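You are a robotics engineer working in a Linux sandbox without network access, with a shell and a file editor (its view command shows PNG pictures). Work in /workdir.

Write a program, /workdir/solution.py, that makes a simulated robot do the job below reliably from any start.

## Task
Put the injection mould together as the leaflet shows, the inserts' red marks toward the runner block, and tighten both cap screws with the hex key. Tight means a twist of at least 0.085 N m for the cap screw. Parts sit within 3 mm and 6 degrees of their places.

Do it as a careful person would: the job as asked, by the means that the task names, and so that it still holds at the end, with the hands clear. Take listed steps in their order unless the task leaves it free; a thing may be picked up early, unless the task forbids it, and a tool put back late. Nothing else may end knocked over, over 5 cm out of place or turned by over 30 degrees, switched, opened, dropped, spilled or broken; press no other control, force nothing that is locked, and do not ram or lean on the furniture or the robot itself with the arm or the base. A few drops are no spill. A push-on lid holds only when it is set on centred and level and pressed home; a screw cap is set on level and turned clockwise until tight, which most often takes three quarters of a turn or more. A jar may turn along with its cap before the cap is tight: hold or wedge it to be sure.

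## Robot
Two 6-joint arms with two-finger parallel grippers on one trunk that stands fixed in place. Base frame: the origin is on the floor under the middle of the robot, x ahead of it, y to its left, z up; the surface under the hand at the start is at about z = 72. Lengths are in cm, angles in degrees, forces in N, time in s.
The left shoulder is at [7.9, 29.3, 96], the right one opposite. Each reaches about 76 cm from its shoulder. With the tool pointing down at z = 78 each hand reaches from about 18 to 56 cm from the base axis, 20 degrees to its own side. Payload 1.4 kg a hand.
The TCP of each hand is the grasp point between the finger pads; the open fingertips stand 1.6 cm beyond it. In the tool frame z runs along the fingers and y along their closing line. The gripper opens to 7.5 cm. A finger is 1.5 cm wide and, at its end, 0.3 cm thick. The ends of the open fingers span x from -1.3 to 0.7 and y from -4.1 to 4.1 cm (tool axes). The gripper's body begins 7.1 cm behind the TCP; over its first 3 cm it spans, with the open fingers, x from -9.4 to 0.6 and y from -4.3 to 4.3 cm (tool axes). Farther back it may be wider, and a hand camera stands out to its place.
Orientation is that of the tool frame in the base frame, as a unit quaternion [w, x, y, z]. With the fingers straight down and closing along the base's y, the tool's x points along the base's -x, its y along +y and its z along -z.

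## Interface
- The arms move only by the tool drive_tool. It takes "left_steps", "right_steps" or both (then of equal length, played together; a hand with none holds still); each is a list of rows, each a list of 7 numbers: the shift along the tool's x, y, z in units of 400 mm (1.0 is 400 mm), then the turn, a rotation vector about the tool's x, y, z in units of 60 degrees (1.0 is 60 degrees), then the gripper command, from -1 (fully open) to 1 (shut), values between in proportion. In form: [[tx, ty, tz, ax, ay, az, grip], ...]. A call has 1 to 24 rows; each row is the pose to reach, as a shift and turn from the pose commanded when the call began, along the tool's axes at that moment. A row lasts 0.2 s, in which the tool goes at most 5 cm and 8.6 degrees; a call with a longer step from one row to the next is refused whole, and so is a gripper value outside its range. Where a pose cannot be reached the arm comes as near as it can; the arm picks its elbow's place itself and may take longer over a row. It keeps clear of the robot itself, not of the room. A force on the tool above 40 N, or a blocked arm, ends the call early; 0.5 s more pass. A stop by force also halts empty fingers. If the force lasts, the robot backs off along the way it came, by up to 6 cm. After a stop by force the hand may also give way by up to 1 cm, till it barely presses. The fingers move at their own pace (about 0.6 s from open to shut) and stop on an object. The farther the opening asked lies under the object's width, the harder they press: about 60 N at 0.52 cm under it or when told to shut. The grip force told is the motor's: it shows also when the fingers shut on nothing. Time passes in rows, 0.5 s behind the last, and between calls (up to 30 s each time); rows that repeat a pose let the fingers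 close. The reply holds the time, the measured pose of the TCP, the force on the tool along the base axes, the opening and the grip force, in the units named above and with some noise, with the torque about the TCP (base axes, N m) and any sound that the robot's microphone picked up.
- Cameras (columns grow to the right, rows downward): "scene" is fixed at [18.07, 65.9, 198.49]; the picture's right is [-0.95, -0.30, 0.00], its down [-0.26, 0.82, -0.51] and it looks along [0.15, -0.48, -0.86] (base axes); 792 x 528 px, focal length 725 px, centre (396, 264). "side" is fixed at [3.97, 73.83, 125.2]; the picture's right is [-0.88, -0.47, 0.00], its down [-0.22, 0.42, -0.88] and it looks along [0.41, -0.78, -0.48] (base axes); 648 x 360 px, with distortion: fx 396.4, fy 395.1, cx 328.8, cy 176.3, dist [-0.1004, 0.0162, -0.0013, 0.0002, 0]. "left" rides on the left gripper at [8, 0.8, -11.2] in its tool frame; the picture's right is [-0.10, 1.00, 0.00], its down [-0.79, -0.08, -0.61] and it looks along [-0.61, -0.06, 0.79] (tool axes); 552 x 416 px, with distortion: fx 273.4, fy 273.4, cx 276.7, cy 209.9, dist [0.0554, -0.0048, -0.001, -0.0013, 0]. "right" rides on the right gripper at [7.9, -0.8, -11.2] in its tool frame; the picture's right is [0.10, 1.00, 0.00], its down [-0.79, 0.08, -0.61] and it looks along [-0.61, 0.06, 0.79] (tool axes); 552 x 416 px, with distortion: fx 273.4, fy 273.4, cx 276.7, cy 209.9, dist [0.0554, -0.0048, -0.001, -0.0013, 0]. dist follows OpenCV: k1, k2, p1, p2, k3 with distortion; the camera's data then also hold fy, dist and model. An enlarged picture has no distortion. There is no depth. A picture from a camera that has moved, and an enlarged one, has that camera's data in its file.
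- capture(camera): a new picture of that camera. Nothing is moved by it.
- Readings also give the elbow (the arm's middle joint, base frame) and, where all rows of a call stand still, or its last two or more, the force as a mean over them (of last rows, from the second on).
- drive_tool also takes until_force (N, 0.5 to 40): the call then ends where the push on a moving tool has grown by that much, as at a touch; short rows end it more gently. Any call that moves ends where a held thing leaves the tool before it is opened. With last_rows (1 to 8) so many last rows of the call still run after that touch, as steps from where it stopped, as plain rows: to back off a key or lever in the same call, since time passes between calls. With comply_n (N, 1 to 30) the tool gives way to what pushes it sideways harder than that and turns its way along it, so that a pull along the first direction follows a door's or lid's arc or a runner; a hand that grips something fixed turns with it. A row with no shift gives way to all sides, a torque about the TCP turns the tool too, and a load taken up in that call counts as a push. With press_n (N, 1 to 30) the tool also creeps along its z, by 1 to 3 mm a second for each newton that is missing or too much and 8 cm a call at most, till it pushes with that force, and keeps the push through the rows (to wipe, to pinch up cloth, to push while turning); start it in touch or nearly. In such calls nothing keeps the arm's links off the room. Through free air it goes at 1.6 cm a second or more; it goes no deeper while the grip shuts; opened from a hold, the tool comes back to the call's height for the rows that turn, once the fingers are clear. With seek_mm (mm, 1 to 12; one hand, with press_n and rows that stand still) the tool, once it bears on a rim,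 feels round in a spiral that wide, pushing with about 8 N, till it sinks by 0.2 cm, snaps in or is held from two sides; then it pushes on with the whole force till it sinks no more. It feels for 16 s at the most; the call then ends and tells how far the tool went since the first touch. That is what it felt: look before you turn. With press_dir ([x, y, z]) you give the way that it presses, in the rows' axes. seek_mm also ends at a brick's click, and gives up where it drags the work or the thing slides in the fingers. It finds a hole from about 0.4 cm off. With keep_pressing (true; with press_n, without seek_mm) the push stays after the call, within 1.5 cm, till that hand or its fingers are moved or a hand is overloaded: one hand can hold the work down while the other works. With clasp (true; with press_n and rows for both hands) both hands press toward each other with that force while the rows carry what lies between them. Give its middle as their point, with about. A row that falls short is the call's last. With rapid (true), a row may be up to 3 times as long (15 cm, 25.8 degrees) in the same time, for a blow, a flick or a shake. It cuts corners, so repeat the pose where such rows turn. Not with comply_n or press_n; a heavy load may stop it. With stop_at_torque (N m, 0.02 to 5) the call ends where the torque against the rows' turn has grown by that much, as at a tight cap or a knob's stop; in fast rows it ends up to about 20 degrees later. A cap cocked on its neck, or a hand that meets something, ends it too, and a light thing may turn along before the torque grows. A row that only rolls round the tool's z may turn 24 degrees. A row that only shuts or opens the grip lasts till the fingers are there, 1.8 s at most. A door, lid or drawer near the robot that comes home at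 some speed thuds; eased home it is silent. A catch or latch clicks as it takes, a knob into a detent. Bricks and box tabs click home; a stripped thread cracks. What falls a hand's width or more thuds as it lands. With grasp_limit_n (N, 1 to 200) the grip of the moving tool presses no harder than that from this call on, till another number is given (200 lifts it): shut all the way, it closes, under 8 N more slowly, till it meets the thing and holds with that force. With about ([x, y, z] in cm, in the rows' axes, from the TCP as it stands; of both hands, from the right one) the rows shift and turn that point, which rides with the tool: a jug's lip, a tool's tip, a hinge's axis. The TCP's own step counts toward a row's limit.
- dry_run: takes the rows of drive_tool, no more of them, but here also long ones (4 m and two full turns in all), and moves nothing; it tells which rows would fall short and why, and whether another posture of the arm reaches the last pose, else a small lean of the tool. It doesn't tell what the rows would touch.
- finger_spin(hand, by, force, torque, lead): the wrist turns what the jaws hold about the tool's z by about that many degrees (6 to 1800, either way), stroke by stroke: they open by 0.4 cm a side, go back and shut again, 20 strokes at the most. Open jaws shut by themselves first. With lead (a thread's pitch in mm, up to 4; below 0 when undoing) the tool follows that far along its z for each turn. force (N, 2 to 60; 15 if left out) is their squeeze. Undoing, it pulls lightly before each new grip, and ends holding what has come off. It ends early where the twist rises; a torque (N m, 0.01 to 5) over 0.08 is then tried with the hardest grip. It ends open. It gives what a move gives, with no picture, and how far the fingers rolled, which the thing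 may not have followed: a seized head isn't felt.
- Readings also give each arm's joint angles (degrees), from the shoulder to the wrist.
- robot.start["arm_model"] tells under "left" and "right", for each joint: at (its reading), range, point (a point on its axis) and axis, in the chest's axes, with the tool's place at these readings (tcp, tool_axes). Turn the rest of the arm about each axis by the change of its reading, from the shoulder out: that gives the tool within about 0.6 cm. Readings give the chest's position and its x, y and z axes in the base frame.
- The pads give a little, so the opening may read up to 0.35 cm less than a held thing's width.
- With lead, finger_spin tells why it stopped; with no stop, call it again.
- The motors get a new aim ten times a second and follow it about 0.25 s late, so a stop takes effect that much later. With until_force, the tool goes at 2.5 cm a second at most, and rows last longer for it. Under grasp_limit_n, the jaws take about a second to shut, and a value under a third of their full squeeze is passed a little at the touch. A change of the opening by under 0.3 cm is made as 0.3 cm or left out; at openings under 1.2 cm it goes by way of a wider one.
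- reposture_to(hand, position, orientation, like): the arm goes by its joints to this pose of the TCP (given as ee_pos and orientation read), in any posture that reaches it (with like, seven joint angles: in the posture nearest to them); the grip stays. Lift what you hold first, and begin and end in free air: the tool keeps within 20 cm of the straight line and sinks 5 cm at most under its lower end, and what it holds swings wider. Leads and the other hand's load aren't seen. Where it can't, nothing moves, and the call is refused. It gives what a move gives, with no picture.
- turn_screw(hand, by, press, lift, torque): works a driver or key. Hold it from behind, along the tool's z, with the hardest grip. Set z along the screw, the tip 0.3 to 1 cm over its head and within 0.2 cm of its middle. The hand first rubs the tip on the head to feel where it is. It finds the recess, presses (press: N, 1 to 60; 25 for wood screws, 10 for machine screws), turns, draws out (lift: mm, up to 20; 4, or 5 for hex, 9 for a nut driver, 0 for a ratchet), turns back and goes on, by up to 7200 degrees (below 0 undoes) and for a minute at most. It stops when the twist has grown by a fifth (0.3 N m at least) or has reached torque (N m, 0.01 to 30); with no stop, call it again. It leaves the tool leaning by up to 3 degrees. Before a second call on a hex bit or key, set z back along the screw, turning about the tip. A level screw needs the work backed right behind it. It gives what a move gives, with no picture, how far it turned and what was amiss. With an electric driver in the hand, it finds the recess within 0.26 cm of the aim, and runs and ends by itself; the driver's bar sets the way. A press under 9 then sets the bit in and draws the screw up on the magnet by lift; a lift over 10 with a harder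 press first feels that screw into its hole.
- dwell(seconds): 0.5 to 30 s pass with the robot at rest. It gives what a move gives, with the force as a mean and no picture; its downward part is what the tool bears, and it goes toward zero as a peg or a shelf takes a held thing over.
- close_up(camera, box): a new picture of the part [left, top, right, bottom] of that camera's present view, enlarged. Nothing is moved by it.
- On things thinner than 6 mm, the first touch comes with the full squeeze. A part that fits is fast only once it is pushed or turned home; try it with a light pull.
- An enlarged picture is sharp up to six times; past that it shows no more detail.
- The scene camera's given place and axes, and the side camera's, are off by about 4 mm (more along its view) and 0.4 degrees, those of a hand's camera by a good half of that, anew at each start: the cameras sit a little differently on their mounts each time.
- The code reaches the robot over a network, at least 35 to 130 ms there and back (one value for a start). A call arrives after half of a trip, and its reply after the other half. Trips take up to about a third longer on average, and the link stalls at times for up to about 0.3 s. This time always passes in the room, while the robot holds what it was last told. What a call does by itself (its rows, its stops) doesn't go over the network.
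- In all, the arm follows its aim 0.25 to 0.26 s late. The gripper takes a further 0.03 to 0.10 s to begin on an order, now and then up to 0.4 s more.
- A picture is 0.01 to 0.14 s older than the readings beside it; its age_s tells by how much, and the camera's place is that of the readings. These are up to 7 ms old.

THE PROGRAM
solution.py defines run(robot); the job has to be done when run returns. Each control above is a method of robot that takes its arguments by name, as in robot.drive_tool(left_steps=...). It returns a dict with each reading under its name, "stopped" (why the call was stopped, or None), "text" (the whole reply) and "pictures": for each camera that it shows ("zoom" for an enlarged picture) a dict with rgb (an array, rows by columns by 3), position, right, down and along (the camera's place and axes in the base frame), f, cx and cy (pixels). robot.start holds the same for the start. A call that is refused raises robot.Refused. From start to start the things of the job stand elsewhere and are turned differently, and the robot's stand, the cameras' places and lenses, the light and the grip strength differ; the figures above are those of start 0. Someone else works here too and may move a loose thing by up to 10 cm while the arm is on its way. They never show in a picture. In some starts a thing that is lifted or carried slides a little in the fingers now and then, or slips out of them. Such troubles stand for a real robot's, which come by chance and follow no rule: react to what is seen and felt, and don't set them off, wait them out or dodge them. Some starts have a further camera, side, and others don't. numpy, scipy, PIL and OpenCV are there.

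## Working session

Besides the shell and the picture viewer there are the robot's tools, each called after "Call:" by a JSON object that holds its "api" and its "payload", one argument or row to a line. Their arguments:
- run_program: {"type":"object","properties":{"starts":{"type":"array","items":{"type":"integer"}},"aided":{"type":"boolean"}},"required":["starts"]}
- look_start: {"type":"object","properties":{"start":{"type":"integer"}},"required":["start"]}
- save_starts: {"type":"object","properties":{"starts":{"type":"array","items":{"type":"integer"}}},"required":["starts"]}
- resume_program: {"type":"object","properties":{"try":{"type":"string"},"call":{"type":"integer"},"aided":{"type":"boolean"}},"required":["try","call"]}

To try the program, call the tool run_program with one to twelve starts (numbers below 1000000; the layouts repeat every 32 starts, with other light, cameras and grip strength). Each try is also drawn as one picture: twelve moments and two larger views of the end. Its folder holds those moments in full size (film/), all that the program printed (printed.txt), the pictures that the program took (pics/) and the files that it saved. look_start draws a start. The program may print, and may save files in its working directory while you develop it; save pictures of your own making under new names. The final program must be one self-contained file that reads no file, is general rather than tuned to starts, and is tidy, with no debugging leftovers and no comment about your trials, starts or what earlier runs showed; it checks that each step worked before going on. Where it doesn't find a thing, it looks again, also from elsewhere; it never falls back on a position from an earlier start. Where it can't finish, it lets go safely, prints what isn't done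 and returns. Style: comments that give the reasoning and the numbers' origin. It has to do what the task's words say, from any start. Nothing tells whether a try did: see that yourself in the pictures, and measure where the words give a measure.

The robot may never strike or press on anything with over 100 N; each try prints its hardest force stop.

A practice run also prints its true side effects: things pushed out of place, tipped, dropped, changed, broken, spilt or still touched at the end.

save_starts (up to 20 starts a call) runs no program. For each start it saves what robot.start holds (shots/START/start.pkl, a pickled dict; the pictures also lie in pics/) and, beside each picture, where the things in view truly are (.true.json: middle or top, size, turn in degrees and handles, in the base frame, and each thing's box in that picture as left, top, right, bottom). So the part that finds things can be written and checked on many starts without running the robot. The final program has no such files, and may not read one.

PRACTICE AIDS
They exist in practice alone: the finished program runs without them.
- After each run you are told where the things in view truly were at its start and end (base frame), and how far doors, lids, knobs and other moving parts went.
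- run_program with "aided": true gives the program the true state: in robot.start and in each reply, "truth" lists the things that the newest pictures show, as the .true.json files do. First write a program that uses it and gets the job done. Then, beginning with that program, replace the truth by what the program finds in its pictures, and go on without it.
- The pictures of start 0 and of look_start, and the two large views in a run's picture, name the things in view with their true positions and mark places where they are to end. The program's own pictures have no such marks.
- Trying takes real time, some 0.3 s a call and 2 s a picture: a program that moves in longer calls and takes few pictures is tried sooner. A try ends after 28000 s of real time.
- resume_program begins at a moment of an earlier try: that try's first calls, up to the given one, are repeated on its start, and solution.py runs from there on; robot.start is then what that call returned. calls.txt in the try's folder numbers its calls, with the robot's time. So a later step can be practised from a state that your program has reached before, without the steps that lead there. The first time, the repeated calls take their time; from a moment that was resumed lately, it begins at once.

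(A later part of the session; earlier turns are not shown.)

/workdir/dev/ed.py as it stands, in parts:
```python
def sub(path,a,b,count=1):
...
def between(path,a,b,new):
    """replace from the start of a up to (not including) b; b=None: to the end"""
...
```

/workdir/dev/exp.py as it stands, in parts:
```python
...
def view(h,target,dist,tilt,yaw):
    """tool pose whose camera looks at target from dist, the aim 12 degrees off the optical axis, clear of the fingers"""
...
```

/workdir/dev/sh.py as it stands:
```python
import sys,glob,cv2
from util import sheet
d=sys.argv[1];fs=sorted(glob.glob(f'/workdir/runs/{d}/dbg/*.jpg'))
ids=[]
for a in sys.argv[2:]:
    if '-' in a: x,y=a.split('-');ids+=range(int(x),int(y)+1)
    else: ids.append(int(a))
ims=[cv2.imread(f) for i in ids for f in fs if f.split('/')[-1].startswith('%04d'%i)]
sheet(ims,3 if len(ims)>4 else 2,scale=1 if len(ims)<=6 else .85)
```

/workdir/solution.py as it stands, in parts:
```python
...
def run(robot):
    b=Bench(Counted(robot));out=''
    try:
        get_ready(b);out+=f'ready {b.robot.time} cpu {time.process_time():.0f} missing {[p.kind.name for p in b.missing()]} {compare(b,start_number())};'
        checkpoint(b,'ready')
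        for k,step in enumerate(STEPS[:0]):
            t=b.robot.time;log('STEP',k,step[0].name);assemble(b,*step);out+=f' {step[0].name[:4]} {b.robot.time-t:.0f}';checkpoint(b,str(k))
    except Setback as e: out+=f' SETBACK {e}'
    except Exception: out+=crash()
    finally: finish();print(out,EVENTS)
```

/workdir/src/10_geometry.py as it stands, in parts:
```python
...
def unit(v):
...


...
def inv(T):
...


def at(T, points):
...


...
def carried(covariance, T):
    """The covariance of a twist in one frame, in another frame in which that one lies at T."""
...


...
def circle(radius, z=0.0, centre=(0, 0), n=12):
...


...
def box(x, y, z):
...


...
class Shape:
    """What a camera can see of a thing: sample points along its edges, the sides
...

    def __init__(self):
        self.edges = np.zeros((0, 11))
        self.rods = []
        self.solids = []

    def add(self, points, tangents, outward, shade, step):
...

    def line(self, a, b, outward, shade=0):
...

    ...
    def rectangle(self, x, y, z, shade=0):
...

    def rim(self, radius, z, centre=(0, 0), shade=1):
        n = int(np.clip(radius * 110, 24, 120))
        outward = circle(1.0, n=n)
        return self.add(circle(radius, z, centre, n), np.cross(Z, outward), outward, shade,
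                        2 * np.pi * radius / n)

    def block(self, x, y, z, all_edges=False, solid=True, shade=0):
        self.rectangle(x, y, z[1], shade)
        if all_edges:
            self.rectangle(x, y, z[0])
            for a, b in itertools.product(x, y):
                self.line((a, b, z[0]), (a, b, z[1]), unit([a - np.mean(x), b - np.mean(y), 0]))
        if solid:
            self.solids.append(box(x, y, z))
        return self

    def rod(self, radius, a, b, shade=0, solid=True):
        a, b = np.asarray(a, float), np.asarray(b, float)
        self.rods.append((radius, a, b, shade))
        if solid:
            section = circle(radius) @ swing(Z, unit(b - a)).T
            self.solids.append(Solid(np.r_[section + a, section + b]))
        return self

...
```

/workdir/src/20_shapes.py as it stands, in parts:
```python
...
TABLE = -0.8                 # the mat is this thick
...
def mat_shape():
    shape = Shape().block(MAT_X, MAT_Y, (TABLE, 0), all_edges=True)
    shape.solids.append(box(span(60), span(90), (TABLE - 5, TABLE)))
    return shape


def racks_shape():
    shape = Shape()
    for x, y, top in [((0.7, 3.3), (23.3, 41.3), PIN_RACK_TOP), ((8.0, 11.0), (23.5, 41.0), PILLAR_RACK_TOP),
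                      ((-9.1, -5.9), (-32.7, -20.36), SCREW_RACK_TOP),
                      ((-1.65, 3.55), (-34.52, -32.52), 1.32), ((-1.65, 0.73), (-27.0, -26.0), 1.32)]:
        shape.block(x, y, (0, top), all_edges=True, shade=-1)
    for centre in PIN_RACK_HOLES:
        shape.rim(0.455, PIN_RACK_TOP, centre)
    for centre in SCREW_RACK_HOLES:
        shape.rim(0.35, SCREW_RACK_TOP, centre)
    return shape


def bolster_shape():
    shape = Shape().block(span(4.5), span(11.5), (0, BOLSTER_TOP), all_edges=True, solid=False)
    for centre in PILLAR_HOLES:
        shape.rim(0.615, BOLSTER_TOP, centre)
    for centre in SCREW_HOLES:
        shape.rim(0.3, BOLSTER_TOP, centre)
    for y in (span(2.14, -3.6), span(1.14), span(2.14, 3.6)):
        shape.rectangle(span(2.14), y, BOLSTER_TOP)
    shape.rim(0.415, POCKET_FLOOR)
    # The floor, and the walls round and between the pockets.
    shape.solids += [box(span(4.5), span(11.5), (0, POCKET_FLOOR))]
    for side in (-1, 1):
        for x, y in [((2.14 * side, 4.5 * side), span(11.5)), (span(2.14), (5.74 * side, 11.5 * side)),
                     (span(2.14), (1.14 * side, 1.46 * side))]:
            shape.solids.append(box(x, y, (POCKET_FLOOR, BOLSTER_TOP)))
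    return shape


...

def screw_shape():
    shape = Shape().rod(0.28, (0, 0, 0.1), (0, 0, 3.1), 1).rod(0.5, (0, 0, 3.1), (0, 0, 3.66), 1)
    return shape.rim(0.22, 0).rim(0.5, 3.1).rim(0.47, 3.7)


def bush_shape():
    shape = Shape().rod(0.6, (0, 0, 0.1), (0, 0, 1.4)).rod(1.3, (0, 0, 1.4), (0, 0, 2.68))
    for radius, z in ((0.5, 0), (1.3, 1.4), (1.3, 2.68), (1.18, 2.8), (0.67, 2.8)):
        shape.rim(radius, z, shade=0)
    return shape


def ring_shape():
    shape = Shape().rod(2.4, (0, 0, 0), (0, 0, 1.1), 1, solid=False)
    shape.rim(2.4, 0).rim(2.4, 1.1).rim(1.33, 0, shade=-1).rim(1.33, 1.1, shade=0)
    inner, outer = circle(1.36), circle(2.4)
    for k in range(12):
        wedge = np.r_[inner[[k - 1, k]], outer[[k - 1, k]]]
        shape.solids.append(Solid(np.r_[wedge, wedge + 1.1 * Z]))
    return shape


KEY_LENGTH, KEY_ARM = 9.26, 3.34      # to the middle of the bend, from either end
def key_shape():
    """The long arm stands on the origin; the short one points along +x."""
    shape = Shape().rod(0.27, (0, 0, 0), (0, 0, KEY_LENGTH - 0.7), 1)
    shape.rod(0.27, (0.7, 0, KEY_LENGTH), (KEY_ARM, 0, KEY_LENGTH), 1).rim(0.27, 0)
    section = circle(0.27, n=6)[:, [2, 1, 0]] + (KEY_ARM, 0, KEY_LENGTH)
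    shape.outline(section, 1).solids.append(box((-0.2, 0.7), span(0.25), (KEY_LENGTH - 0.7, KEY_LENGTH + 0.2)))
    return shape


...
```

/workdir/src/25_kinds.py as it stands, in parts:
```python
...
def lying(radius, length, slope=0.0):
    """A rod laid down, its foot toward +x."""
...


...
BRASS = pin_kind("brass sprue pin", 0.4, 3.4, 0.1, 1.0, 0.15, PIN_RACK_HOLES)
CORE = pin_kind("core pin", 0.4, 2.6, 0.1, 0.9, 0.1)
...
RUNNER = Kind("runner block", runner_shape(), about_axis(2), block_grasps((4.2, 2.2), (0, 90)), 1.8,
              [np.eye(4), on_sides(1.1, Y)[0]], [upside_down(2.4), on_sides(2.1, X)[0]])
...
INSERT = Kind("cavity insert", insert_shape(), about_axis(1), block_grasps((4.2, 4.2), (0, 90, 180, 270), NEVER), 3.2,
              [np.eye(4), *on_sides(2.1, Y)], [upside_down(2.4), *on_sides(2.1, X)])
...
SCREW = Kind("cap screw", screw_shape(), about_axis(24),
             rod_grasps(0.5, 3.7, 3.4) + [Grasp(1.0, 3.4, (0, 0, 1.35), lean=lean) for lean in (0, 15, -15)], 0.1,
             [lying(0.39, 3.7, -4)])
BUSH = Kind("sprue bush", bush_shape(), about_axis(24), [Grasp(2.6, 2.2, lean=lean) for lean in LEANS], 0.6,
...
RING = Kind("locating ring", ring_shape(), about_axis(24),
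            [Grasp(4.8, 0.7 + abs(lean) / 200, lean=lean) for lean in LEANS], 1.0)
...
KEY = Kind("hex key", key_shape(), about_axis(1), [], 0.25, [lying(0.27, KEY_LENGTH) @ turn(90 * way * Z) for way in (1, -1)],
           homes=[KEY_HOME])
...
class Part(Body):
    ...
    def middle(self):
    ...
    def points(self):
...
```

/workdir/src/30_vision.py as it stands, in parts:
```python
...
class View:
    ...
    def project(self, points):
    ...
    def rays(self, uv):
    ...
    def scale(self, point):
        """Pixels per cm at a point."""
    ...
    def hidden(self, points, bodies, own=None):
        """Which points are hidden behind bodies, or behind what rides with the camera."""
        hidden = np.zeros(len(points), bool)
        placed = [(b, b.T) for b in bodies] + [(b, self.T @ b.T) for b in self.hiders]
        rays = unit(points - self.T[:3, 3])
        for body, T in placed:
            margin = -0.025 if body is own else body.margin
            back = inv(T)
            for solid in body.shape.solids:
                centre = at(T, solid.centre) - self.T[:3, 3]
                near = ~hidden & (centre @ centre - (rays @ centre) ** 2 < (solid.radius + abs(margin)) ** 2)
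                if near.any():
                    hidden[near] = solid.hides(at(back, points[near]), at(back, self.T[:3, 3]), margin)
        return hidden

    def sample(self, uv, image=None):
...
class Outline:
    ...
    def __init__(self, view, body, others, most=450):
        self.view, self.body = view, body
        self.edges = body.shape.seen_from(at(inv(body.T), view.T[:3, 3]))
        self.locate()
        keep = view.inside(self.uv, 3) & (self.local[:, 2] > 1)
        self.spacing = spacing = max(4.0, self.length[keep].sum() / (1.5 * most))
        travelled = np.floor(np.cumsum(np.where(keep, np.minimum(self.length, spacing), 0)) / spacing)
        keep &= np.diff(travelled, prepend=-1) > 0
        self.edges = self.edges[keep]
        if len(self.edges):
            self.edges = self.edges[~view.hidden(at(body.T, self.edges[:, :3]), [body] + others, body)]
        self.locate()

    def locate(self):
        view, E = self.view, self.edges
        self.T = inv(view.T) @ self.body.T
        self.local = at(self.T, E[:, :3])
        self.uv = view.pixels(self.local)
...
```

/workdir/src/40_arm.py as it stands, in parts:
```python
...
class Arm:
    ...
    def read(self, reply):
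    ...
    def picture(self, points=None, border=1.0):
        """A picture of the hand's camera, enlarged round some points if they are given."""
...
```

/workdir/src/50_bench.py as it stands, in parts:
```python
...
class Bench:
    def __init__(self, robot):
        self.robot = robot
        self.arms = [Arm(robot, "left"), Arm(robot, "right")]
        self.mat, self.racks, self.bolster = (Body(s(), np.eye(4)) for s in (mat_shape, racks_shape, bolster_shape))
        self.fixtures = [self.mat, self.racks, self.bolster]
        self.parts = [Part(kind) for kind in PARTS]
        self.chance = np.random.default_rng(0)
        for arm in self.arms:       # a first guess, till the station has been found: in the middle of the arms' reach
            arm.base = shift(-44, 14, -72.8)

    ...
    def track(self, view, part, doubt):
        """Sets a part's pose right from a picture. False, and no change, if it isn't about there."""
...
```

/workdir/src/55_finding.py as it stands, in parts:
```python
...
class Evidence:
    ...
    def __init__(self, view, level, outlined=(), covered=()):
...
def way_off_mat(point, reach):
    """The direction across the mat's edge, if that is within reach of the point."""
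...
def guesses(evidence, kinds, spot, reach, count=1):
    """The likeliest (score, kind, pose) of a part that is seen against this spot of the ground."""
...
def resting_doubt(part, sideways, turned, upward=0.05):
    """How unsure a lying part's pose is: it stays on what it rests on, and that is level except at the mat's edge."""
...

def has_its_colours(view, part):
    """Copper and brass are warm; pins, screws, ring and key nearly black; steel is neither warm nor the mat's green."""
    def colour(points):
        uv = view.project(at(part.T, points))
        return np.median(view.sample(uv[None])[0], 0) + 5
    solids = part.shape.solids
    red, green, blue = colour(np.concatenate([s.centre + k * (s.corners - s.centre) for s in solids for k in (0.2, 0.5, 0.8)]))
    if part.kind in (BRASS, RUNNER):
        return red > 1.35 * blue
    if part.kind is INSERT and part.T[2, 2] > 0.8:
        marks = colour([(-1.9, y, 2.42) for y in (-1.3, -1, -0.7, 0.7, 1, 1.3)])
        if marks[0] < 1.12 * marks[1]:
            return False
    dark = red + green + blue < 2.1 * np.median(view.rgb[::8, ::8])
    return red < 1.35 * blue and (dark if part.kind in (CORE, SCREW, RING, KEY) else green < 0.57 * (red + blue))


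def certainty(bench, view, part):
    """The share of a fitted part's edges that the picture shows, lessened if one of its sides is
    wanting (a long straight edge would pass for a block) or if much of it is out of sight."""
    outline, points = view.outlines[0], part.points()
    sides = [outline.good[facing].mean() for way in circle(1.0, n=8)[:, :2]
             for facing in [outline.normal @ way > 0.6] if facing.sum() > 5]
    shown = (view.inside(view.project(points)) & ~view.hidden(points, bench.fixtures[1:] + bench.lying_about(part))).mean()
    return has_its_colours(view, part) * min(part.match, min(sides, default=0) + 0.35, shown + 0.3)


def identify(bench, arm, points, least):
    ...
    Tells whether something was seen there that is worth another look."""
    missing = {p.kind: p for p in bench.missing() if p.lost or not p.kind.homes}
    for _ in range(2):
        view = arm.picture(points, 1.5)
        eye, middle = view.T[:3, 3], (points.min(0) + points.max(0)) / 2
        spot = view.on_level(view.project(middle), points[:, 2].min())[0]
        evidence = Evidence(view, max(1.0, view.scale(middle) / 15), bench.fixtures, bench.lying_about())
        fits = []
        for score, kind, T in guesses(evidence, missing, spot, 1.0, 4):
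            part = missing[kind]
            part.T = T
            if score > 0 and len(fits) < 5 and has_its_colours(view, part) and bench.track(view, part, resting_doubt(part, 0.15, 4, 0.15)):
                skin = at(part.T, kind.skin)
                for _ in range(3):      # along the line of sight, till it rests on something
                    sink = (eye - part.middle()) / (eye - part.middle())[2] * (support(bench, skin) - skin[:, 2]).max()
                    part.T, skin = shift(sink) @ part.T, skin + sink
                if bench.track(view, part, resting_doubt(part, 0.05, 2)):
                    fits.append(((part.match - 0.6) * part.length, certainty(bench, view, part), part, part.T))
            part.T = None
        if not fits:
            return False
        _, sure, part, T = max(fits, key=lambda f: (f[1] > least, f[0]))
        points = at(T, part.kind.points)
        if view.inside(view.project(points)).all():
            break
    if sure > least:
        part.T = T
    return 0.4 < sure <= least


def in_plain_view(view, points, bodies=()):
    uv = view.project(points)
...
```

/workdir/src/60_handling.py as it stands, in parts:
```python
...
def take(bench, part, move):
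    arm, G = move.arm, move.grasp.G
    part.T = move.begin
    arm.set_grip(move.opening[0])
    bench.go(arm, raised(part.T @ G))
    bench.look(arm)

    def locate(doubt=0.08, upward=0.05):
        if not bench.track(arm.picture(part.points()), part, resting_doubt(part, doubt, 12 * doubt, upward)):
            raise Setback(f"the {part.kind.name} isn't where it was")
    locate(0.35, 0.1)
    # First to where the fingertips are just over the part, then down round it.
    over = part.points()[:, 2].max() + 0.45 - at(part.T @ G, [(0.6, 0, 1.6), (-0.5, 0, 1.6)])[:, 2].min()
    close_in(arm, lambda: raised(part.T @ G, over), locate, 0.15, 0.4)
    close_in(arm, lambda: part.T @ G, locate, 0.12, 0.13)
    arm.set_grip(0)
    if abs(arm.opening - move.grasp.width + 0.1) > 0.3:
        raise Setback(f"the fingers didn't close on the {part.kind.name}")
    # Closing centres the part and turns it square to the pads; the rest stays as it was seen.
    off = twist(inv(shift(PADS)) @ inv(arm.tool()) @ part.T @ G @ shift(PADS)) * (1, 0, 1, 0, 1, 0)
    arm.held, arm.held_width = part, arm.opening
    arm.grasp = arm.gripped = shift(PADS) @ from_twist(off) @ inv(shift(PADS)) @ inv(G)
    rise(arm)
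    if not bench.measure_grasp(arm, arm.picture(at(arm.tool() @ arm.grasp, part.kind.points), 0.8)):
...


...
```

View /tmp/a.png

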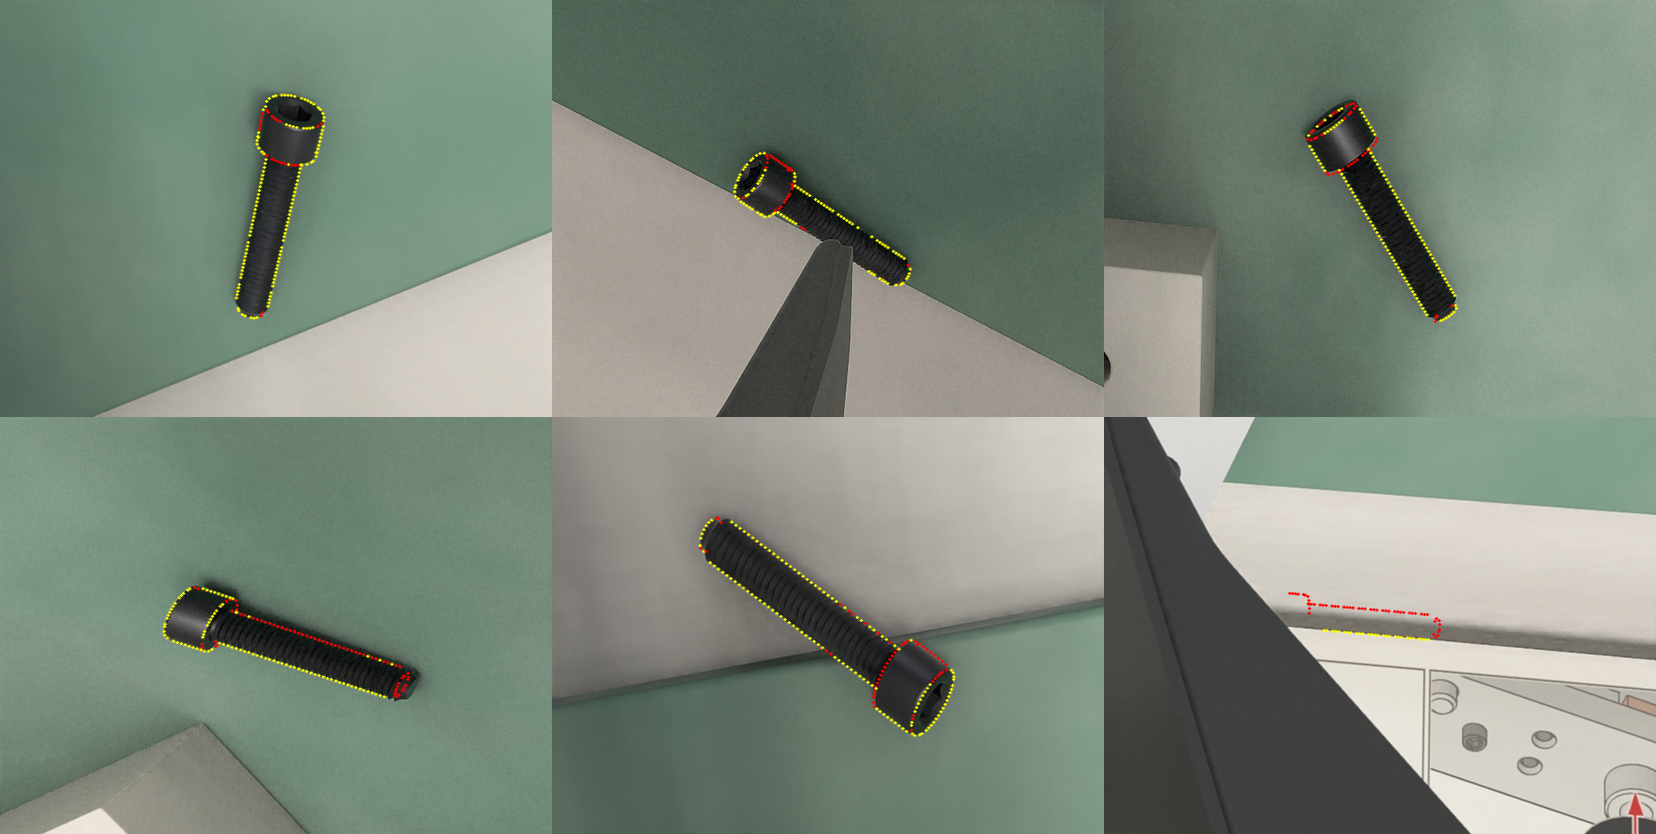

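```bash
cd /workdir && ./p - <<'E'
from ed import *
sub('src/25_kinds.py',"lying(0.39, 3.7, -4)","lying(0.4, 3.7, 4.2)")
sub('src/10_geometry.py','''    def __init__(self):
        self.edges = np.zeros((0, 11))''','''    def __init__(self, black=False):
        self.black = black     # such a thing shows only its outline against the background
        self.edges = np.zeros((0, 11))''')
sub('src/10_geometry.py','''        n = int(np.clip(radius * 110, 24, 120))
        outward = circle(1.0, n=n)
        return self.add(circle(radius, z, centre, n), np.cross(Z, outward), outward, shade,
                        2 * np.pi * radius / n)
''','''        """With a radius below 0, outward is toward the centre."""
        n = int(np.clip(abs(radius) * 110, 24, 120))
        outward = circle(1.0, n=n)
        return self.add(circle(radius, z, centre, n), np.cross(Z, outward), outward, shade, 2 * np.pi * abs(radius) / n)
''')
between('src/20_shapes.py',"def screw_shape","def bush_shape",'''def screw_shape():
    shape = Shape(black=True).rod(0.29, (0, 0, 0.1), (0, 0, 3.1), 1).rod(0.5, (0, 0, 3.1), (0, 0, 3.68), 1)
    return shape.rim(0.22, 0).rim(0.5, 3.1).rim(0.48, 3.7)


''')
sub('src/20_shapes.py','''    shape = Shape().rod(2.4, (0, 0, 0), (0, 0, 1.1), 1, solid=False)
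    shape.rim(2.4, 0).rim(2.4, 1.1).rim(1.33, 0, shade=-1).rim(1.33, 1.1, shade=0)
''','''    shape = Shape(black=True).rod(2.4, (0, 0, 0), (0, 0, 1.1), 1, solid=False)
    for radius, z in itertools.product((2.4, -1.33), (0, 1.1)):
        shape.rim(radius, z)
''')
sub('src/20_shapes.py',"    shape = Shape().rod(0.27, (0, 0, 0), (0, 0, KEY_LENGTH - 0.7), 1)","    shape = Shape(black=True).rod(0.27, (0, 0, 0), (0, 0, KEY_LENGTH - 0.7), 1)")
sub('src/30_vision.py','''            self.edges = self.edges[~view.hidden(at(body.T, self.edges[:, :3]), [body] + others, body)]
        self.locate()
''','''            self.edges = self.edges[~view.hidden(at(body.T, self.edges[:, :3]), [body] + others, body)]
        self.locate()
        if len(self.edges) and body.shape.black:
            behind = view.T[:3, 3] + 100 * view.rays(self.uv + self.normal * (1 + 0.03 * view.scale(body.T[:3, 3])))
            self.edges = self.edges[~view.hidden(behind, [body], body)]
            self.locate()
''')
# the mat hides nothing that rests on it, except the fixtures' own shaded feet
sub('src/30_vision.py',"            margin = -0.025 if body is own else body.margin\n","            margin = -0.025 if body is own else body.margin\n")
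sub('src/50_bench.py',"        self.fixtures = [self.mat, self.racks, self.bolster]\n","        self.fixtures, self.mat.margin = [self.mat, self.racks, self.bolster], -0.15\n")
sub('src/10_geometry.py',"""        if all_edges:
            self.rectangle(x, y, z[0])
""","""        if all_edges:
            if foot:
                self.rectangle(x, y, z[0])
""")
sub('src/10_geometry.py',"def block(self, x, y, z, all_edges=False, solid=True, shade=0):","def block(self, x, y, z, all_edges=False, solid=True, shade=0, foot=True):")
between('src/10_geometry.py',"    def block(","    def rod(",'''    def block(self, x, y, z, foot=True, solid=True, shade=0):
        self.rectangle(x, y, z[1], shade)
        if foot:
            self.rectangle(x, y, z[0])
        for a, b in itertools.product(x, y):
            self.line((a, b, z[0]), (a, b, z[1]), unit([a - np.mean(x), b - np.mean(y), 0]))
        if solid:
            self.solids.append(box(x, y, z))
        return self

''')
s=open('/workdir/src/20_shapes.py').read()
s=s.replace("(TABLE, 0), all_edges=True)","(TABLE, 0), foot=False)").replace("(0, top), all_edges=True, shade=-1)","(0, top), foot=False, shade=-1)").replace("all_edges=True, solid=False)","foot=False, solid=False)").replace(", all_edges=True)",")")
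open('/workdir/src/20_shapes.py','w').write(s)
# insert marks only after the fit; line-of-sight doubt at the mat's edge
between('src/55_finding.py',"def has_its_colours(","def certainty(",'''def colour(view, points):
    return np.median(view.sample(view.project(points)[None])[0], 0) + 5


def has_its_colours(view, part):
    """Copper and brass are warm; pins, screws, ring and key nearly black; steel is neither warm nor the mat's green."""
    inside = np.concatenate([s.centre + k * (s.corners - s.centre) for s in part.shape.solids for k in (0.2, 0.5, 0.8)])
    red, green, blue = colour(view, at(part.T, inside))
    if part.kind in (BRASS, RUNNER):
        return red > 1.35 * blue
    dark = red + green + blue < 2.1 * np.median(view.rgb[::8, ::8])
    return red < 1.35 * blue and (dark if part.kind in (CORE, SCREW, RING, KEY) else green < 0.57 * (red + blue))


def marks_agree(view, part):
    """Whether an insert's red marks show where its pose has them; one that stands shows them from all sides."""
    red, green, _ = colour(view, at(part.T, [(-1.9, y, 2.42) for y in (-1.3, -1, -0.7, 0.7, 1, 1.3)]))
    return part.kind is not INSERT or red > 1.1 * green or (part.lost and part.T[2, 2] < 0.8)


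''')
sub('src/55_finding.py',"    return has_its_colours(view, part) * min(","    return has_its_colours(view, part) * marks_agree(view, part) * min(")
sub('src/55_finding.py',"len(fits) < 5 and","len(fits) < 8 and")
sub('src/55_finding.py',"guesses(evidence, missing, spot, 1.0, 4)","guesses(evidence, missing, spot, 1.0, 8)")
sub('src/55_finding.py',"""    if sure > least:
        part.T = T
""","""    if sure > least:
        # At the mat's edge one picture may not tell whether the part is on the mat or beside it.
        part.T = T
        sight = np.r_[unit(at(inv(T), eye)), 0, 0, 0] * (way_off_mat(part.middle(), part.kind.radius + 1) is not None)
        part.doubt = 0.5 * np.outer(sight, sight)
""")
sub('src/60_handling.py',"""    def locate(doubt=0.08, upward=0.05):
        if not bench.track(arm.picture(part.points()), part, resting_doubt(part, doubt, 12 * doubt, upward)):
""","""    def locate(doubt=0.08, upward=0.05):
        if not bench.track(arm.picture(part.points()), part, part.doubt + resting_doubt(part, doubt, 12 * doubt, upward)):
""")
sub('src/60_handling.py',"    part.T = move.begin\n","    part.T, part.doubt = move.begin, carried(part.doubt, inv(move.begin) @ part.T)\n")
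sub('src/60_handling.py',"locate(0.35, 0.1)","locate(0.25, 0.1)")
E
grep -n "all_edges" src/*.py; sed -i 's/STEPS\[:0\]/STEPS[:13]/' solution.py
```

```text
(no output)
```

Call:
{"api": "run_program", "payload": {
  "starts": [0,15],
  "aided": true
}}

```text
start 0: the program ran to its end; ended at 2226 s after 1422 calls; force stops 0; side effects: none; picture: runs/020_start0/film.png
truly, at the start (base frame, cm): guide pillar middle [49.0, 24.5, 76.0], turned -90.0 degrees; guide pillar middle [49.0, 20.0, 76.0], turned -90.0 degrees; guide pillar middle [49.0, 15.5, 76.0], turned -90.0 degrees; guide pillar middle [49.0, 11.0, 76.0], turned -90.0 degrees; brass sprue pin middle [41.5, 10.6, 74.9], turned -90.0 degrees; runner block middle [53.2, 7.0, 74.0], turned -175.0 degrees; cavity insert middle [34.0, 34.3, 73.2], turned -102.0 degrees; cavity insert middle [54.4, 21.2, 74.0], turned -73.0 degrees; core pin middle [30.2, 8.7, 74.1], turned 115.0 degrees; core pin middle [54.7, 30.9, 73.3], turned -41.0 degrees; core pin middle [31.3, 25.0, 74.1], turned -170.0 degrees; core pin middle [22.0, 5.7, 73.3], turned 125.0 degrees; mould plate middle [52.6, -28.0, 73.5], turned 85.0 degrees; sprue bush middle [32.0, -45.0, 75.4], turned -90.0 degrees; locating ring middle [28.1, -63.5, 72.5], turned 159.0 degrees; cap screw middle [54.1, -47.0, 73.2], turned 37.0 degrees
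truly, at the end (base frame, cm): guide pillar middle [37.8, -5.5, 76.2], turned 161.0 degrees; guide pillar middle [37.8, -23.5, 76.2], turned -89.0 degrees; guide pillar middle [41.0, -5.5, 76.2], turned -15.0 degrees; guide pillar middle [41.0, -23.5, 76.2], turned -113.0 degrees; brass sprue pin middle [39.4, -14.5, 75.0], turned -45.0 degrees; runner block middle [39.4, -14.5, 75.6], turned 90.0 degrees; cavity insert middle [39.4, -18.1, 75.6], turned -90.0 degrees; cavity insert middle [39.4, -10.9, 75.6], turned 90.0 degrees; core pin middle [38.5, -10.2, 76.7], turned 24.0 degrees; core pin middle [40.3, -10.2, 76.7], turned -123.0 degrees; core pin middle [38.6, -18.8, 76.7], turned -161.0 degrees; core pin middle [40.2, -18.8, 76.7], turned 110.0 degrees; mould plate middle [39.3, -14.8, 79.7], turned 90.0 degrees; sprue bush middle [32.0, -45.0, 75.4], turned -90.0 degrees; locating ring middle [28.1, -63.5, 72.5], turned 159.0 degrees; cap screw middle [54.1, -47.0, 73.2], turned 37.0 degrees
ready 163.9 cpu 40 missing [] ['cap screw off [-30.96   8.76  -0.31] tilt 68/85 yaw 0']; bras 40 runn 94 cavi 88 cavi 95 core 36 core 49 core 42 core 48 guid 283 guid 50 guid 78 guid 66 SETBACK no mould plate is to be found ["the guide pillar doesn't go in", "the mould plate doesn't go in", 'no free way for the right arm']

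start 15: the program ran to its end; ended at 327 s after 260 calls; force stops 0; side effects: none; picture: runs/020_start15/film.png
truly, at the start (base frame, cm): guide pillar middle [54.0, 19.5, 76.0], turned -90.0 degrees; guide pillar middle [54.0, 15.0, 76.0], turned -90.0 degrees; guide pillar middle [54.0, 10.5, 76.0], turned -90.0 degrees; guide pillar middle [54.0, 6.0, 76.0], turned -90.0 degrees; brass sprue pin middle [46.5, 5.6, 74.9], turned -90.0 degrees; runner block middle [63.7, 18.8, 73.1], turned 13.0 degrees; cavity insert middle [31.4, -4.8, 74.0], turned 147.0 degrees; cavity insert middle [55.0, -12.5, 74.0], turned 145.0 degrees; core pin middle [28.2, 13.3, 73.3], turned -178.0 degrees; core pin middle [64.6, 6.5, 73.3], turned 163.0 degrees; core pin middle [64.2, 4.3, 73.3], turned 10.0 degrees; core pin middle [41.3, 24.0, 73.3], turned -94.0 degrees; mould plate middle [55.0, -46.5, 73.5], turned -88.0 degrees; sprue bush middle [37.0, -50.0, 75.4], turned -90.0 degrees; locating ring middle [42.0, -39.0, 73.3], turned 29.0 degrees; cap screw middle [46.0, -61.7, 73.2], turned -84.0 degrees
truly, at the end (base frame, cm): guide pillar middle [54.0, 19.5, 76.0], turned -90.0 degrees; guide pillar middle [54.0, 15.0, 76.0], turned -90.0 degrees; guide pillar middle [54.0, 10.5, 76.0], turned -90.0 degrees; guide pillar middle [54.0, 6.0, 76.0], turned -90.0 degrees; brass sprue pin middle [44.5, -19.5, 75.0], turned 75.0 degrees; runner block middle [63.7, 18.8, 73.1], turned 13.0 degrees; cavity insert middle [31.4, -4.8, 74.0], turned 147.0 degrees; cavity insert middle [55.0, -12.5, 74.0], turned 145.0 degrees; core pin middle [28.2, 13.3, 73.3], turned -178.0 degrees; core pin middle [64.6, 6.5, 73.3], turned 163.0 degrees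; core pin middle [64.2, 4.3, 73.3], turned 10.0 degrees; core pin middle [41.3, 24.0, 73.3], turned -94.0 degrees; mould plate middle [55.0, -46.5, 73.5], turned -88.0 degrees; sprue bush middle [37.0, -50.0, 75.4], turned -90.0 degrees; locating ring middle [42.0, -39.0, 73.3], turned 29.0 degrees; cap screw middle [46.0, -61.7, 73.2], turned -84.0 degrees
ready 282.6 cpu 61 missing [] ['core pin off [ 0.17  0.22 -0.16] tilt 88/16 yaw 0', 'cap screw off [-11.05  24.65  -0.03] tilt 84/85 yaw 0']; bras 44 SETBACK the runner block is out of reach []
```

```bash
cd /workdir && sed -n '/STEP 8/,/STEP 9/p' runs/020_start0/log.txt | grep -E "^<|PRINT|^> (take|fit_in|lay_down|recover)" | cut -c1-110 | head -40; echo; sed -n '/STEP 12/,$p' runs/020_start0/log.txt | grep -E "^<|PRINT|^> (take|fit_in|lay_down|recover)|track" | cut -c1-110 | head -60
```

```text
> take guide pillar
> lay_down
< dip [-11.14  12.17  -0.1 ] [0.56 0.03] -60.1 [-1.4, 0.7, 4.5] t 674.6
> take guide pillar
> fit_in
< line_up [ 1.78 -8.95  3.17] [0.29 0.12] -0.3 [0.4, 0.4, -0.8] t 719.2
< dip [ 1.39 -9.    2.54] [0.11 1.21] -0.3 [-2.6, -1.3, 3.8] t 724.1
< press_down [ 1.48 -8.94  2.46] [0.26 0.44] -0.2 [4.2, 0.7, 20.0] t 729.1
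< press_down [ 1.42 -8.93  2.6 ] [0.31 0.48] -0.3 [2.4, 1.2, 20.8] t 734.0
< press_down [ 1.42 -9.    2.61] [0.29 0.48] -0.3 [2.2, 1.0, 20.3] t 739.0
< line_up [ 1.96 -8.93  3.42] [ 0.47 -0.43] -0.3 [1.7, -0.2, -1.8] t 746.6
< dip [ 1.42 -9.    2.52] [0.19 1.08] -0.3 [-2.1, -1.2, 3.6] t 751.6
< press_down [ 1.5  -8.92  2.44] [0.41 0.29] -0.3 [2.2, -0.4, 18.3] t 756.5
< press_down [ 1.48 -8.92  2.6 ] [0.46 0.28] -0.3 [1.3, -1.1, 19.4] t 761.5
< press_down [ 1.42 -8.97  2.62] [0.36 0.45] -0.3 [1.9, 0.4, 20.1] t 766.4
< line_up [ 1.94 -8.92  3.42] [ 0.63 -0.39] -0.4 [0.1, 0.1, -0.8] t 772.7
< dip [ 1.41 -8.93  2.55] [0.38 1.05] -0.3 [-1.8, -0.6, 4.8] t 777.6
< press_down [ 1.48 -8.88  2.41] [0.5  0.35] -0.2 [1.1, -0.1, 18.4] t 782.6
< press_down [ 1.43 -8.98  2.59] [0.46 0.48] -0.4 [2.1, 1.0, 20.0] t 787.5
< press_down [ 1.44 -8.96  2.6 ] [0.48 0.34] -0.4 [0.4, -1.5, 19.5] t 792.5
< line_up [ 1.83 -8.97  3.27] [ 0.29 -0.23] -0.2 [0.1, -0.8, -0.5] t 796.7
< dip [ 1.31 -9.07  2.54] [0.05 1.12] -0.1 [-3.6, -1.1, 3.8] t 801.6
< press_down [ 1.49 -8.94  2.44] [0.25 0.28] -0.2 [3.5, 1.7, 20.2] t 806.6
< press_down [ 1.4  -8.99  2.61] [0.23 0.33] -0.2 [-0.1, -0.7, 20.0] t 811.5
< press_down [ 1.4  -9.    2.61] [0.32 0.33] -0.3 [2.0, 0.3, 19.4] t 816.5
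< line_up [ 1.89 -8.95  3.27] [ 0.44 -0.2 ] -0.2 [-2.3, 0.5, -1.1] t 819.6
< dip [ 1.48 -8.99  2.54] [0.29 0.97] -0.2 [-2.4, -1.1, 3.9] t 824.6
< press_down [ 1.52 -8.93  2.43] [0.42 0.38] -0.3 [4.2, 1.1, 19.9] t 829.6
< press_down [ 1.45 -8.99  2.59] [0.32 0.36] -0.2 [3.9, -0.7, 20.3] t 834.5
< press_down [ 1.47 -8.99  2.61] [0.46 0.2 ] -0.3 [1.8, -0.5, 18.8] t 839.5
< line_up [ 1.94 -8.91  3.36] [ 0.37 -0.49] -0.1 [1.6, 1.3, -1.1] t 843.7
< dip [ 1.42 -9.    2.54] [0.12 0.95] -0.1 [-1.9, -0.6, 3.5] t 848.6
< press_down [ 1.54 -8.95  2.41] [0.25 0.33] -0.2 [3.1, 0.8, 19.7] t 853.6
< press_down [ 1.47 -8.97  2.62] [0.22 0.34] -0.1 [3.3, 0.5, 19.9] t 858.5
< press_down [ 1.43 -8.94  2.6 ] [0.29 0.5 ] -0.1 [1.0, -0.1, 20.1] t 863.5
< line_up [ 2.06 -8.88  3.57] [ 0.44 -0.31] -0.2 [1.5, 0.7, -0.1] t 867.4
< dip [ 1.4  -8.97  2.52] [0.21 1.54] -0.2 [-2.6, -0.3, 3.6] t 872.4
< press_down [ 1.52 -8.87  2.43] [0.49 0.33] -0.2 [1.4, 0.3, 20.1] t 877.3
< press_down [ 1.46 -8.97  2.61] [0.41 0.4 ] -0.2 [3.7, 1.3, 20.2] t 882.3
< press_down [ 1.39 -8.92  2.59] [0.4  0.57] -0.1 [3.1, -0.2, 20.0] t 887.2

> take mould plate
  track #1098 mould plate True 0.98/247 [ 0.03  0.01 -0.07 -0.41  0.04 -0.19]
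  track #1099 mould plate True 0.99/227 [-0.    0.1   0.03 -0.08  0.06  0.14]
  track #1100 mould plate True 0.99/228 [ 0.03 -0.02  0.01  0.08 -0.02 -0.05]
  track #1101 mould plate True 0.98/228 [ 0.   -0.01 -0.01  0.   -0.06 -0.03]
  track #1102 mould plate True 0.99/229 [ 0.01  0.06 -0.01  0.06 -0.03  0.09]
  track #1103 mould plate True 0.99/229 [-0.02 -0.01 -0.02  0.07 -0.01 -0.03]
  track #1104 mould plate True 0.99/231 [-0.02 -0.03 -0.   -0.09  0.08  0.05]
  track #1105 mould plate True 0.97/203 [-0.01 -0.11  0.01 -0.05  0.13 -0.07]
> fit_in
  track #1107 mould plate True 0.95/203 [-0.01 -0.11  0.01  0.03  0.15 -0.08]
  track #1108 mould plate True 0.84/202 [-0.   -0.1   0.01 -0.04  0.09 -0.11]
  track #1109 mould plate True 0.98/203 [-0.   -0.1   0.    0.09  0.03 -0.1 ]
  track #1110 mould plate True 0.98/203 [-0.   -0.1   0.01  0.07  0.02 -0.08]
  track #1111 mould plate True 0.97/203 [-0.   -0.1   0.01  0.06  0.02 -0.07]
< line_up [0.29 0.16 6.77] [ 1.04 -1.09] 0.1 [2.0, 1.9, -5.6] t 1172.8
< dip [-0.13 -0.31  6.09] [-0.44 -0.04] -0.2 [-1.1, -0.1, -1.9] t 1177.7
  track #1112 mould plate True 0.96/203 [-0.01 -0.1   0.01  0.07  0.15 -0.11]
< back_off [ 0.62 -0.04  7.33] [ 0.35 -1.85] -0.3 [3.4, 2.9, -5.3] t 1179.3
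  track #1113 mould plate True 0.95/204 [ 0.01 -0.13  0.05 -0.46 -0.2   0.12]
  track #1114 mould plate True 0.99/203 [-0.01 -0.1   0.01  0.03  0.17 -0.09]
  track #1115 mould plate True 0.99/203 [-0.   -0.1   0.01  0.09  0.05 -0.08]
  track #1116 mould plate True 1.00/203 [-0.   -0.1   0.01  0.09  0.05 -0.09]
< line_up [0.31 0.32 6.78] [ 1.05 -0.47] -0.0 [2.4, 1.8, -5.5] t 1183.2
< dip [-0.06 -0.16  6.04] [-0.47  0.5 ] -0.3 [-1.2, -0.4, -1.4] t 1188.2
  track #1117 mould plate True 0.94/203 [-0.02 -0.13  0.04 -0.39  0.54 -0.19]
< back_off [0.55 0.06 7.25] [-0.19 -0.78] -0.5 [3.3, 1.6, -5.3] t 1189.7
  track #1118 mould plate True 0.92/203 [-0.   -0.1   0.01  0.04  0.   -0.07]
  track #1119 mould plate True 0.83/203 [-0.01 -0.11  0.02 -0.05  0.16 -0.1 ]
  track #1120 mould plate True 0.98/203 [-0.   -0.1   0.01  0.08  0.03 -0.08]
< line_up [0.35 0.3  6.98] [ 0.27 -1.05] 0.0 [2.7, 1.3, -5.0] t 1192.5
< dip [-0.17 -0.2   6.04] [-1.25  0.42] -0.2 [-1.1, -0.3, -1.7] t 1197.5
  track #1121 mould plate True 0.94/203 [-0.01 -0.12  0.03 -0.23  0.43 -0.14]
< back_off [0.57 0.1  7.39] [-0.6 -1.2] -0.2 [2.6, 1.6, -6.6] t 1199.0
  track #1122 mould plate True 0.88/206 [ 0.   -0.11  0.02 -0.03 -0.04 -0.05]
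  track #1123 mould plate True 0.98/203 [-0.   -0.1   0.01  0.04  0.04 -0.08]
  track #1124 mould plate True 0.98/203 [-0.   -0.1   0.01  0.1   0.05 -0.09]
  track #1125 mould plate True 0.95/204 [-0.01 -0.1   0.01  0.03  0.18 -0.08]
  track #1126 mould plate True 0.92/203 [-0.   -0.1   0.01  0.05  0.04 -0.09]
  track #1127 mould plate True 0.98/203 [-0.   -0.1   0.01  0.09  0.06 -0.08]
  track #1128 mould plate True 0.98/203 [-0.   -0.1   0.01  0.09  0.04 -0.08]
  track #1129 mould plate True 0.95/203 [-0.   -0.1   0.01  0.06  0.02 -0.08]
  track #1130 mould plate True 0.99/203 [-0.   -0.1   0.01  0.09  0.06 -0.08]
< line_up [0.25 0.19 6.61] [ 0.48 -1.08] -0.0 [2.0, 1.4, -5.3] t 1208.9
< dip [-0.18 -0.28  6.08] [-0.89 -0.02] -0.2 [-0.9, -1.0, -1.6] t 1213.9
  track #1131 mould plate True 0.94/203 [-0.01 -0.12  0.04 -0.28  0.48 -0.15]
< back_off [ 0.5  -0.12  7.26] [-0.48 -1.26] -0.5 [2.9, 1.7, -5.9] t 1215.4
  track #1132 mould plate True 0.96/203 [-0.   -0.1   0.01  0.09  0.05 -0.08]
  track #1133 mould plate True 0.95/203 [-0.01 -0.1   0.01  0.01  0.15 -0.06]
  track #1134 mould plate True 0.97/203 [-0.   -0.1   0.01  0.07  0.04 -0.06]
  track #1135 mould plate True 0.94/203 [-0.   -0.1   0.01  0.06  0.03 -0.05]
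< line_up [0.35 0.33 6.76] [ 0.07 -0.8 ] 0.1 [1.6, 1.3, -5.4] t 1219.4
< dip [-0.02 -0.2   5.97] [-1.35  0.35] -0.2 [-2.1, -2.0, -2.6] t 1224.3
  track #1136 mould plate True 0.85/206 [-0.02 -0.13  0.05 -0.54  0.55 -0.23]
< back_off [0.63 0.03 7.4 ] [-1.05 -1.06] -0.4 [3.9, 1.5, -6.1] t 1225.9
  track #1137 mould plate True 0.98/205 [ 0.01 -0.13  0.05 -0.52 -0.25  0.16]
  track #1138 mould plate True 0.91/205 [-0.01 -0.16 -0.12 -0.6   0.33 -0.12]
  track #1139 mould plate True 0.82/206 [-0.02 -0.2  -0.06 -1.23  0.22 -0.41]
  track #1140 mould plate True 0.94/205 [ 0.   -0.1  -0.19  0.26 -0.21  0.02]
  track #1141 mould plate True 0.96/205 [ 0.01 -0.1  -0.19  0.32 -0.2  -0.02]
```

```bash
cd /workdir && sed -n '/STEP 8/,/STEP 9/p' runs/020_start0/log.txt | grep -vE "follow|jerk|^>" | cut -c1-110 | sed -n '/ t 674/,/ t 734/p'
```

```text
< dip [-11.14  12.17  -0.1 ] [0.56 0.03] -60.1 [-1.4, 0.7, 4.5] t 674.6
  look #933 left t=678.6 ok=True 185/189 [-0.02 -0.03  0.01  0.08 -0.07 -0.04]
  track #934 guide pillar True 0.76/241 [-0.    0.03 -0.02 -0.02  0.1  -0.03]
  look #935 right t=694.3 ok=True 383/395 [ 0.23  0.03 -0.05  0.14  0.1  -0.06]
  track #936 guide pillar True 0.73/242 [ 0.05 -0.03 -0.    0.03 -0.03 -0.16]
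  track #937 guide pillar True 0.73/243 [-0.01  0.    0.01 -0.03 -0.02 -0.05]
  track #938 guide pillar True 0.66/247 [ 0.    0.06  0.   -0.05  0.06 -0.74]
  track #939 guide pillar True 0.66/246 [-0.02 -0.06  0.   -0.    0.   -0.07]
  track #940 guide pillar True 0.74/248 [ 0.04  0.    0.02  0.03 -0.08 -0.05]
  track #941 guide pillar True 0.70/245 [-0.04  0.05  0.   -0.    0.04  0.18]
  track #942 guide pillar True 0.74/247 [ 0.03  0.03 -0.01 -0.01 -0.05  1.25]
  track #943 guide pillar True 0.72/247 [-0.05  0.02  0.   -0.01  0.1   0.26]
  track #944 guide pillar True 0.70/247 [ 0.04 -0.01  0.01  0.16 -0.06 -0.22]
  track #945 guide pillar True 0.69/246 [-0.   -0.02 -0.01 -0.21 -0.02  0.21]
  track #946 guide pillar True 0.83/152 [-0.03 -0.01 -0.   -0.13  0.15  0.  ]
  look #947 right t=715.0 ok=True 584/607 [-0.08 -0.03  0.01 -0.08  0.02  0.01]
  look  right t=715.0 ok=True 229/245 [-0.04 -0.    0.07 -0.1  -0.05 -0.05]
  track #948 guide pillar True 0.83/133 [-0.04 -0.    0.01 -0.03  0.16  0.  ]
  look  right t=716.9 ok=True 223/246 [-0.01 -0.01  0.05 -0.01  0.07  0.16]
  track #949 guide pillar True 0.88/133 [-0.04  0.    0.01  0.03  0.17  0.  ]
  look  right t=718.0 ok=True 225/247 [ 0.    0.02  0.01  0.03 -0.01 -0.01]
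  track #950 guide pillar True 0.93/132 [-0.04 -0.    0.01 -0.    0.17  0.  ]
  look  right t=719.2 ok=True 224/246 [ 0.02  0.01 -0.01  0.03  0.01 -0.  ]
  track #951 guide pillar True 0.89/132 [-0.04 -0.    0.01  0.01  0.16  0.  ]
< line_up [ 1.78 -8.95  3.17] [0.29 0.12] -0.3 [0.4, 0.4, -0.8] t 719.2
< dip [ 1.39 -9.    2.54] [0.11 1.21] -0.3 [-2.6, -1.3, 3.8] t 724.1
  look  right t=724.1 ok=True 212/231 [-0.07  0.01 -0.09  0.06 -0.05  0.  ]
  track #952 guide pillar True 0.92/102 [-0.03  0.    0.01  0.03  0.1   0.  ]
< press_down [ 1.48 -8.94  2.46] [0.26 0.44] -0.2 [4.2, 0.7, 20.0] t 729.1
  look  right t=729.1 ok=True 211/231 [ 0.03 -0.05 -0.16  0.05  0.02  0.08]
  track #953 guide pillar True 0.96/102 [-0.03  0.    0.01  0.03  0.06 -0.  ]
< press_down [ 1.42 -8.93  2.6 ] [0.31 0.48] -0.3 [2.4, 1.2, 20.8] t 734.0
```

```bash
cd /workdir && ./p dev/sh.py 020_start0 934 944 946 951 952 953
```

```text
(no output)
```

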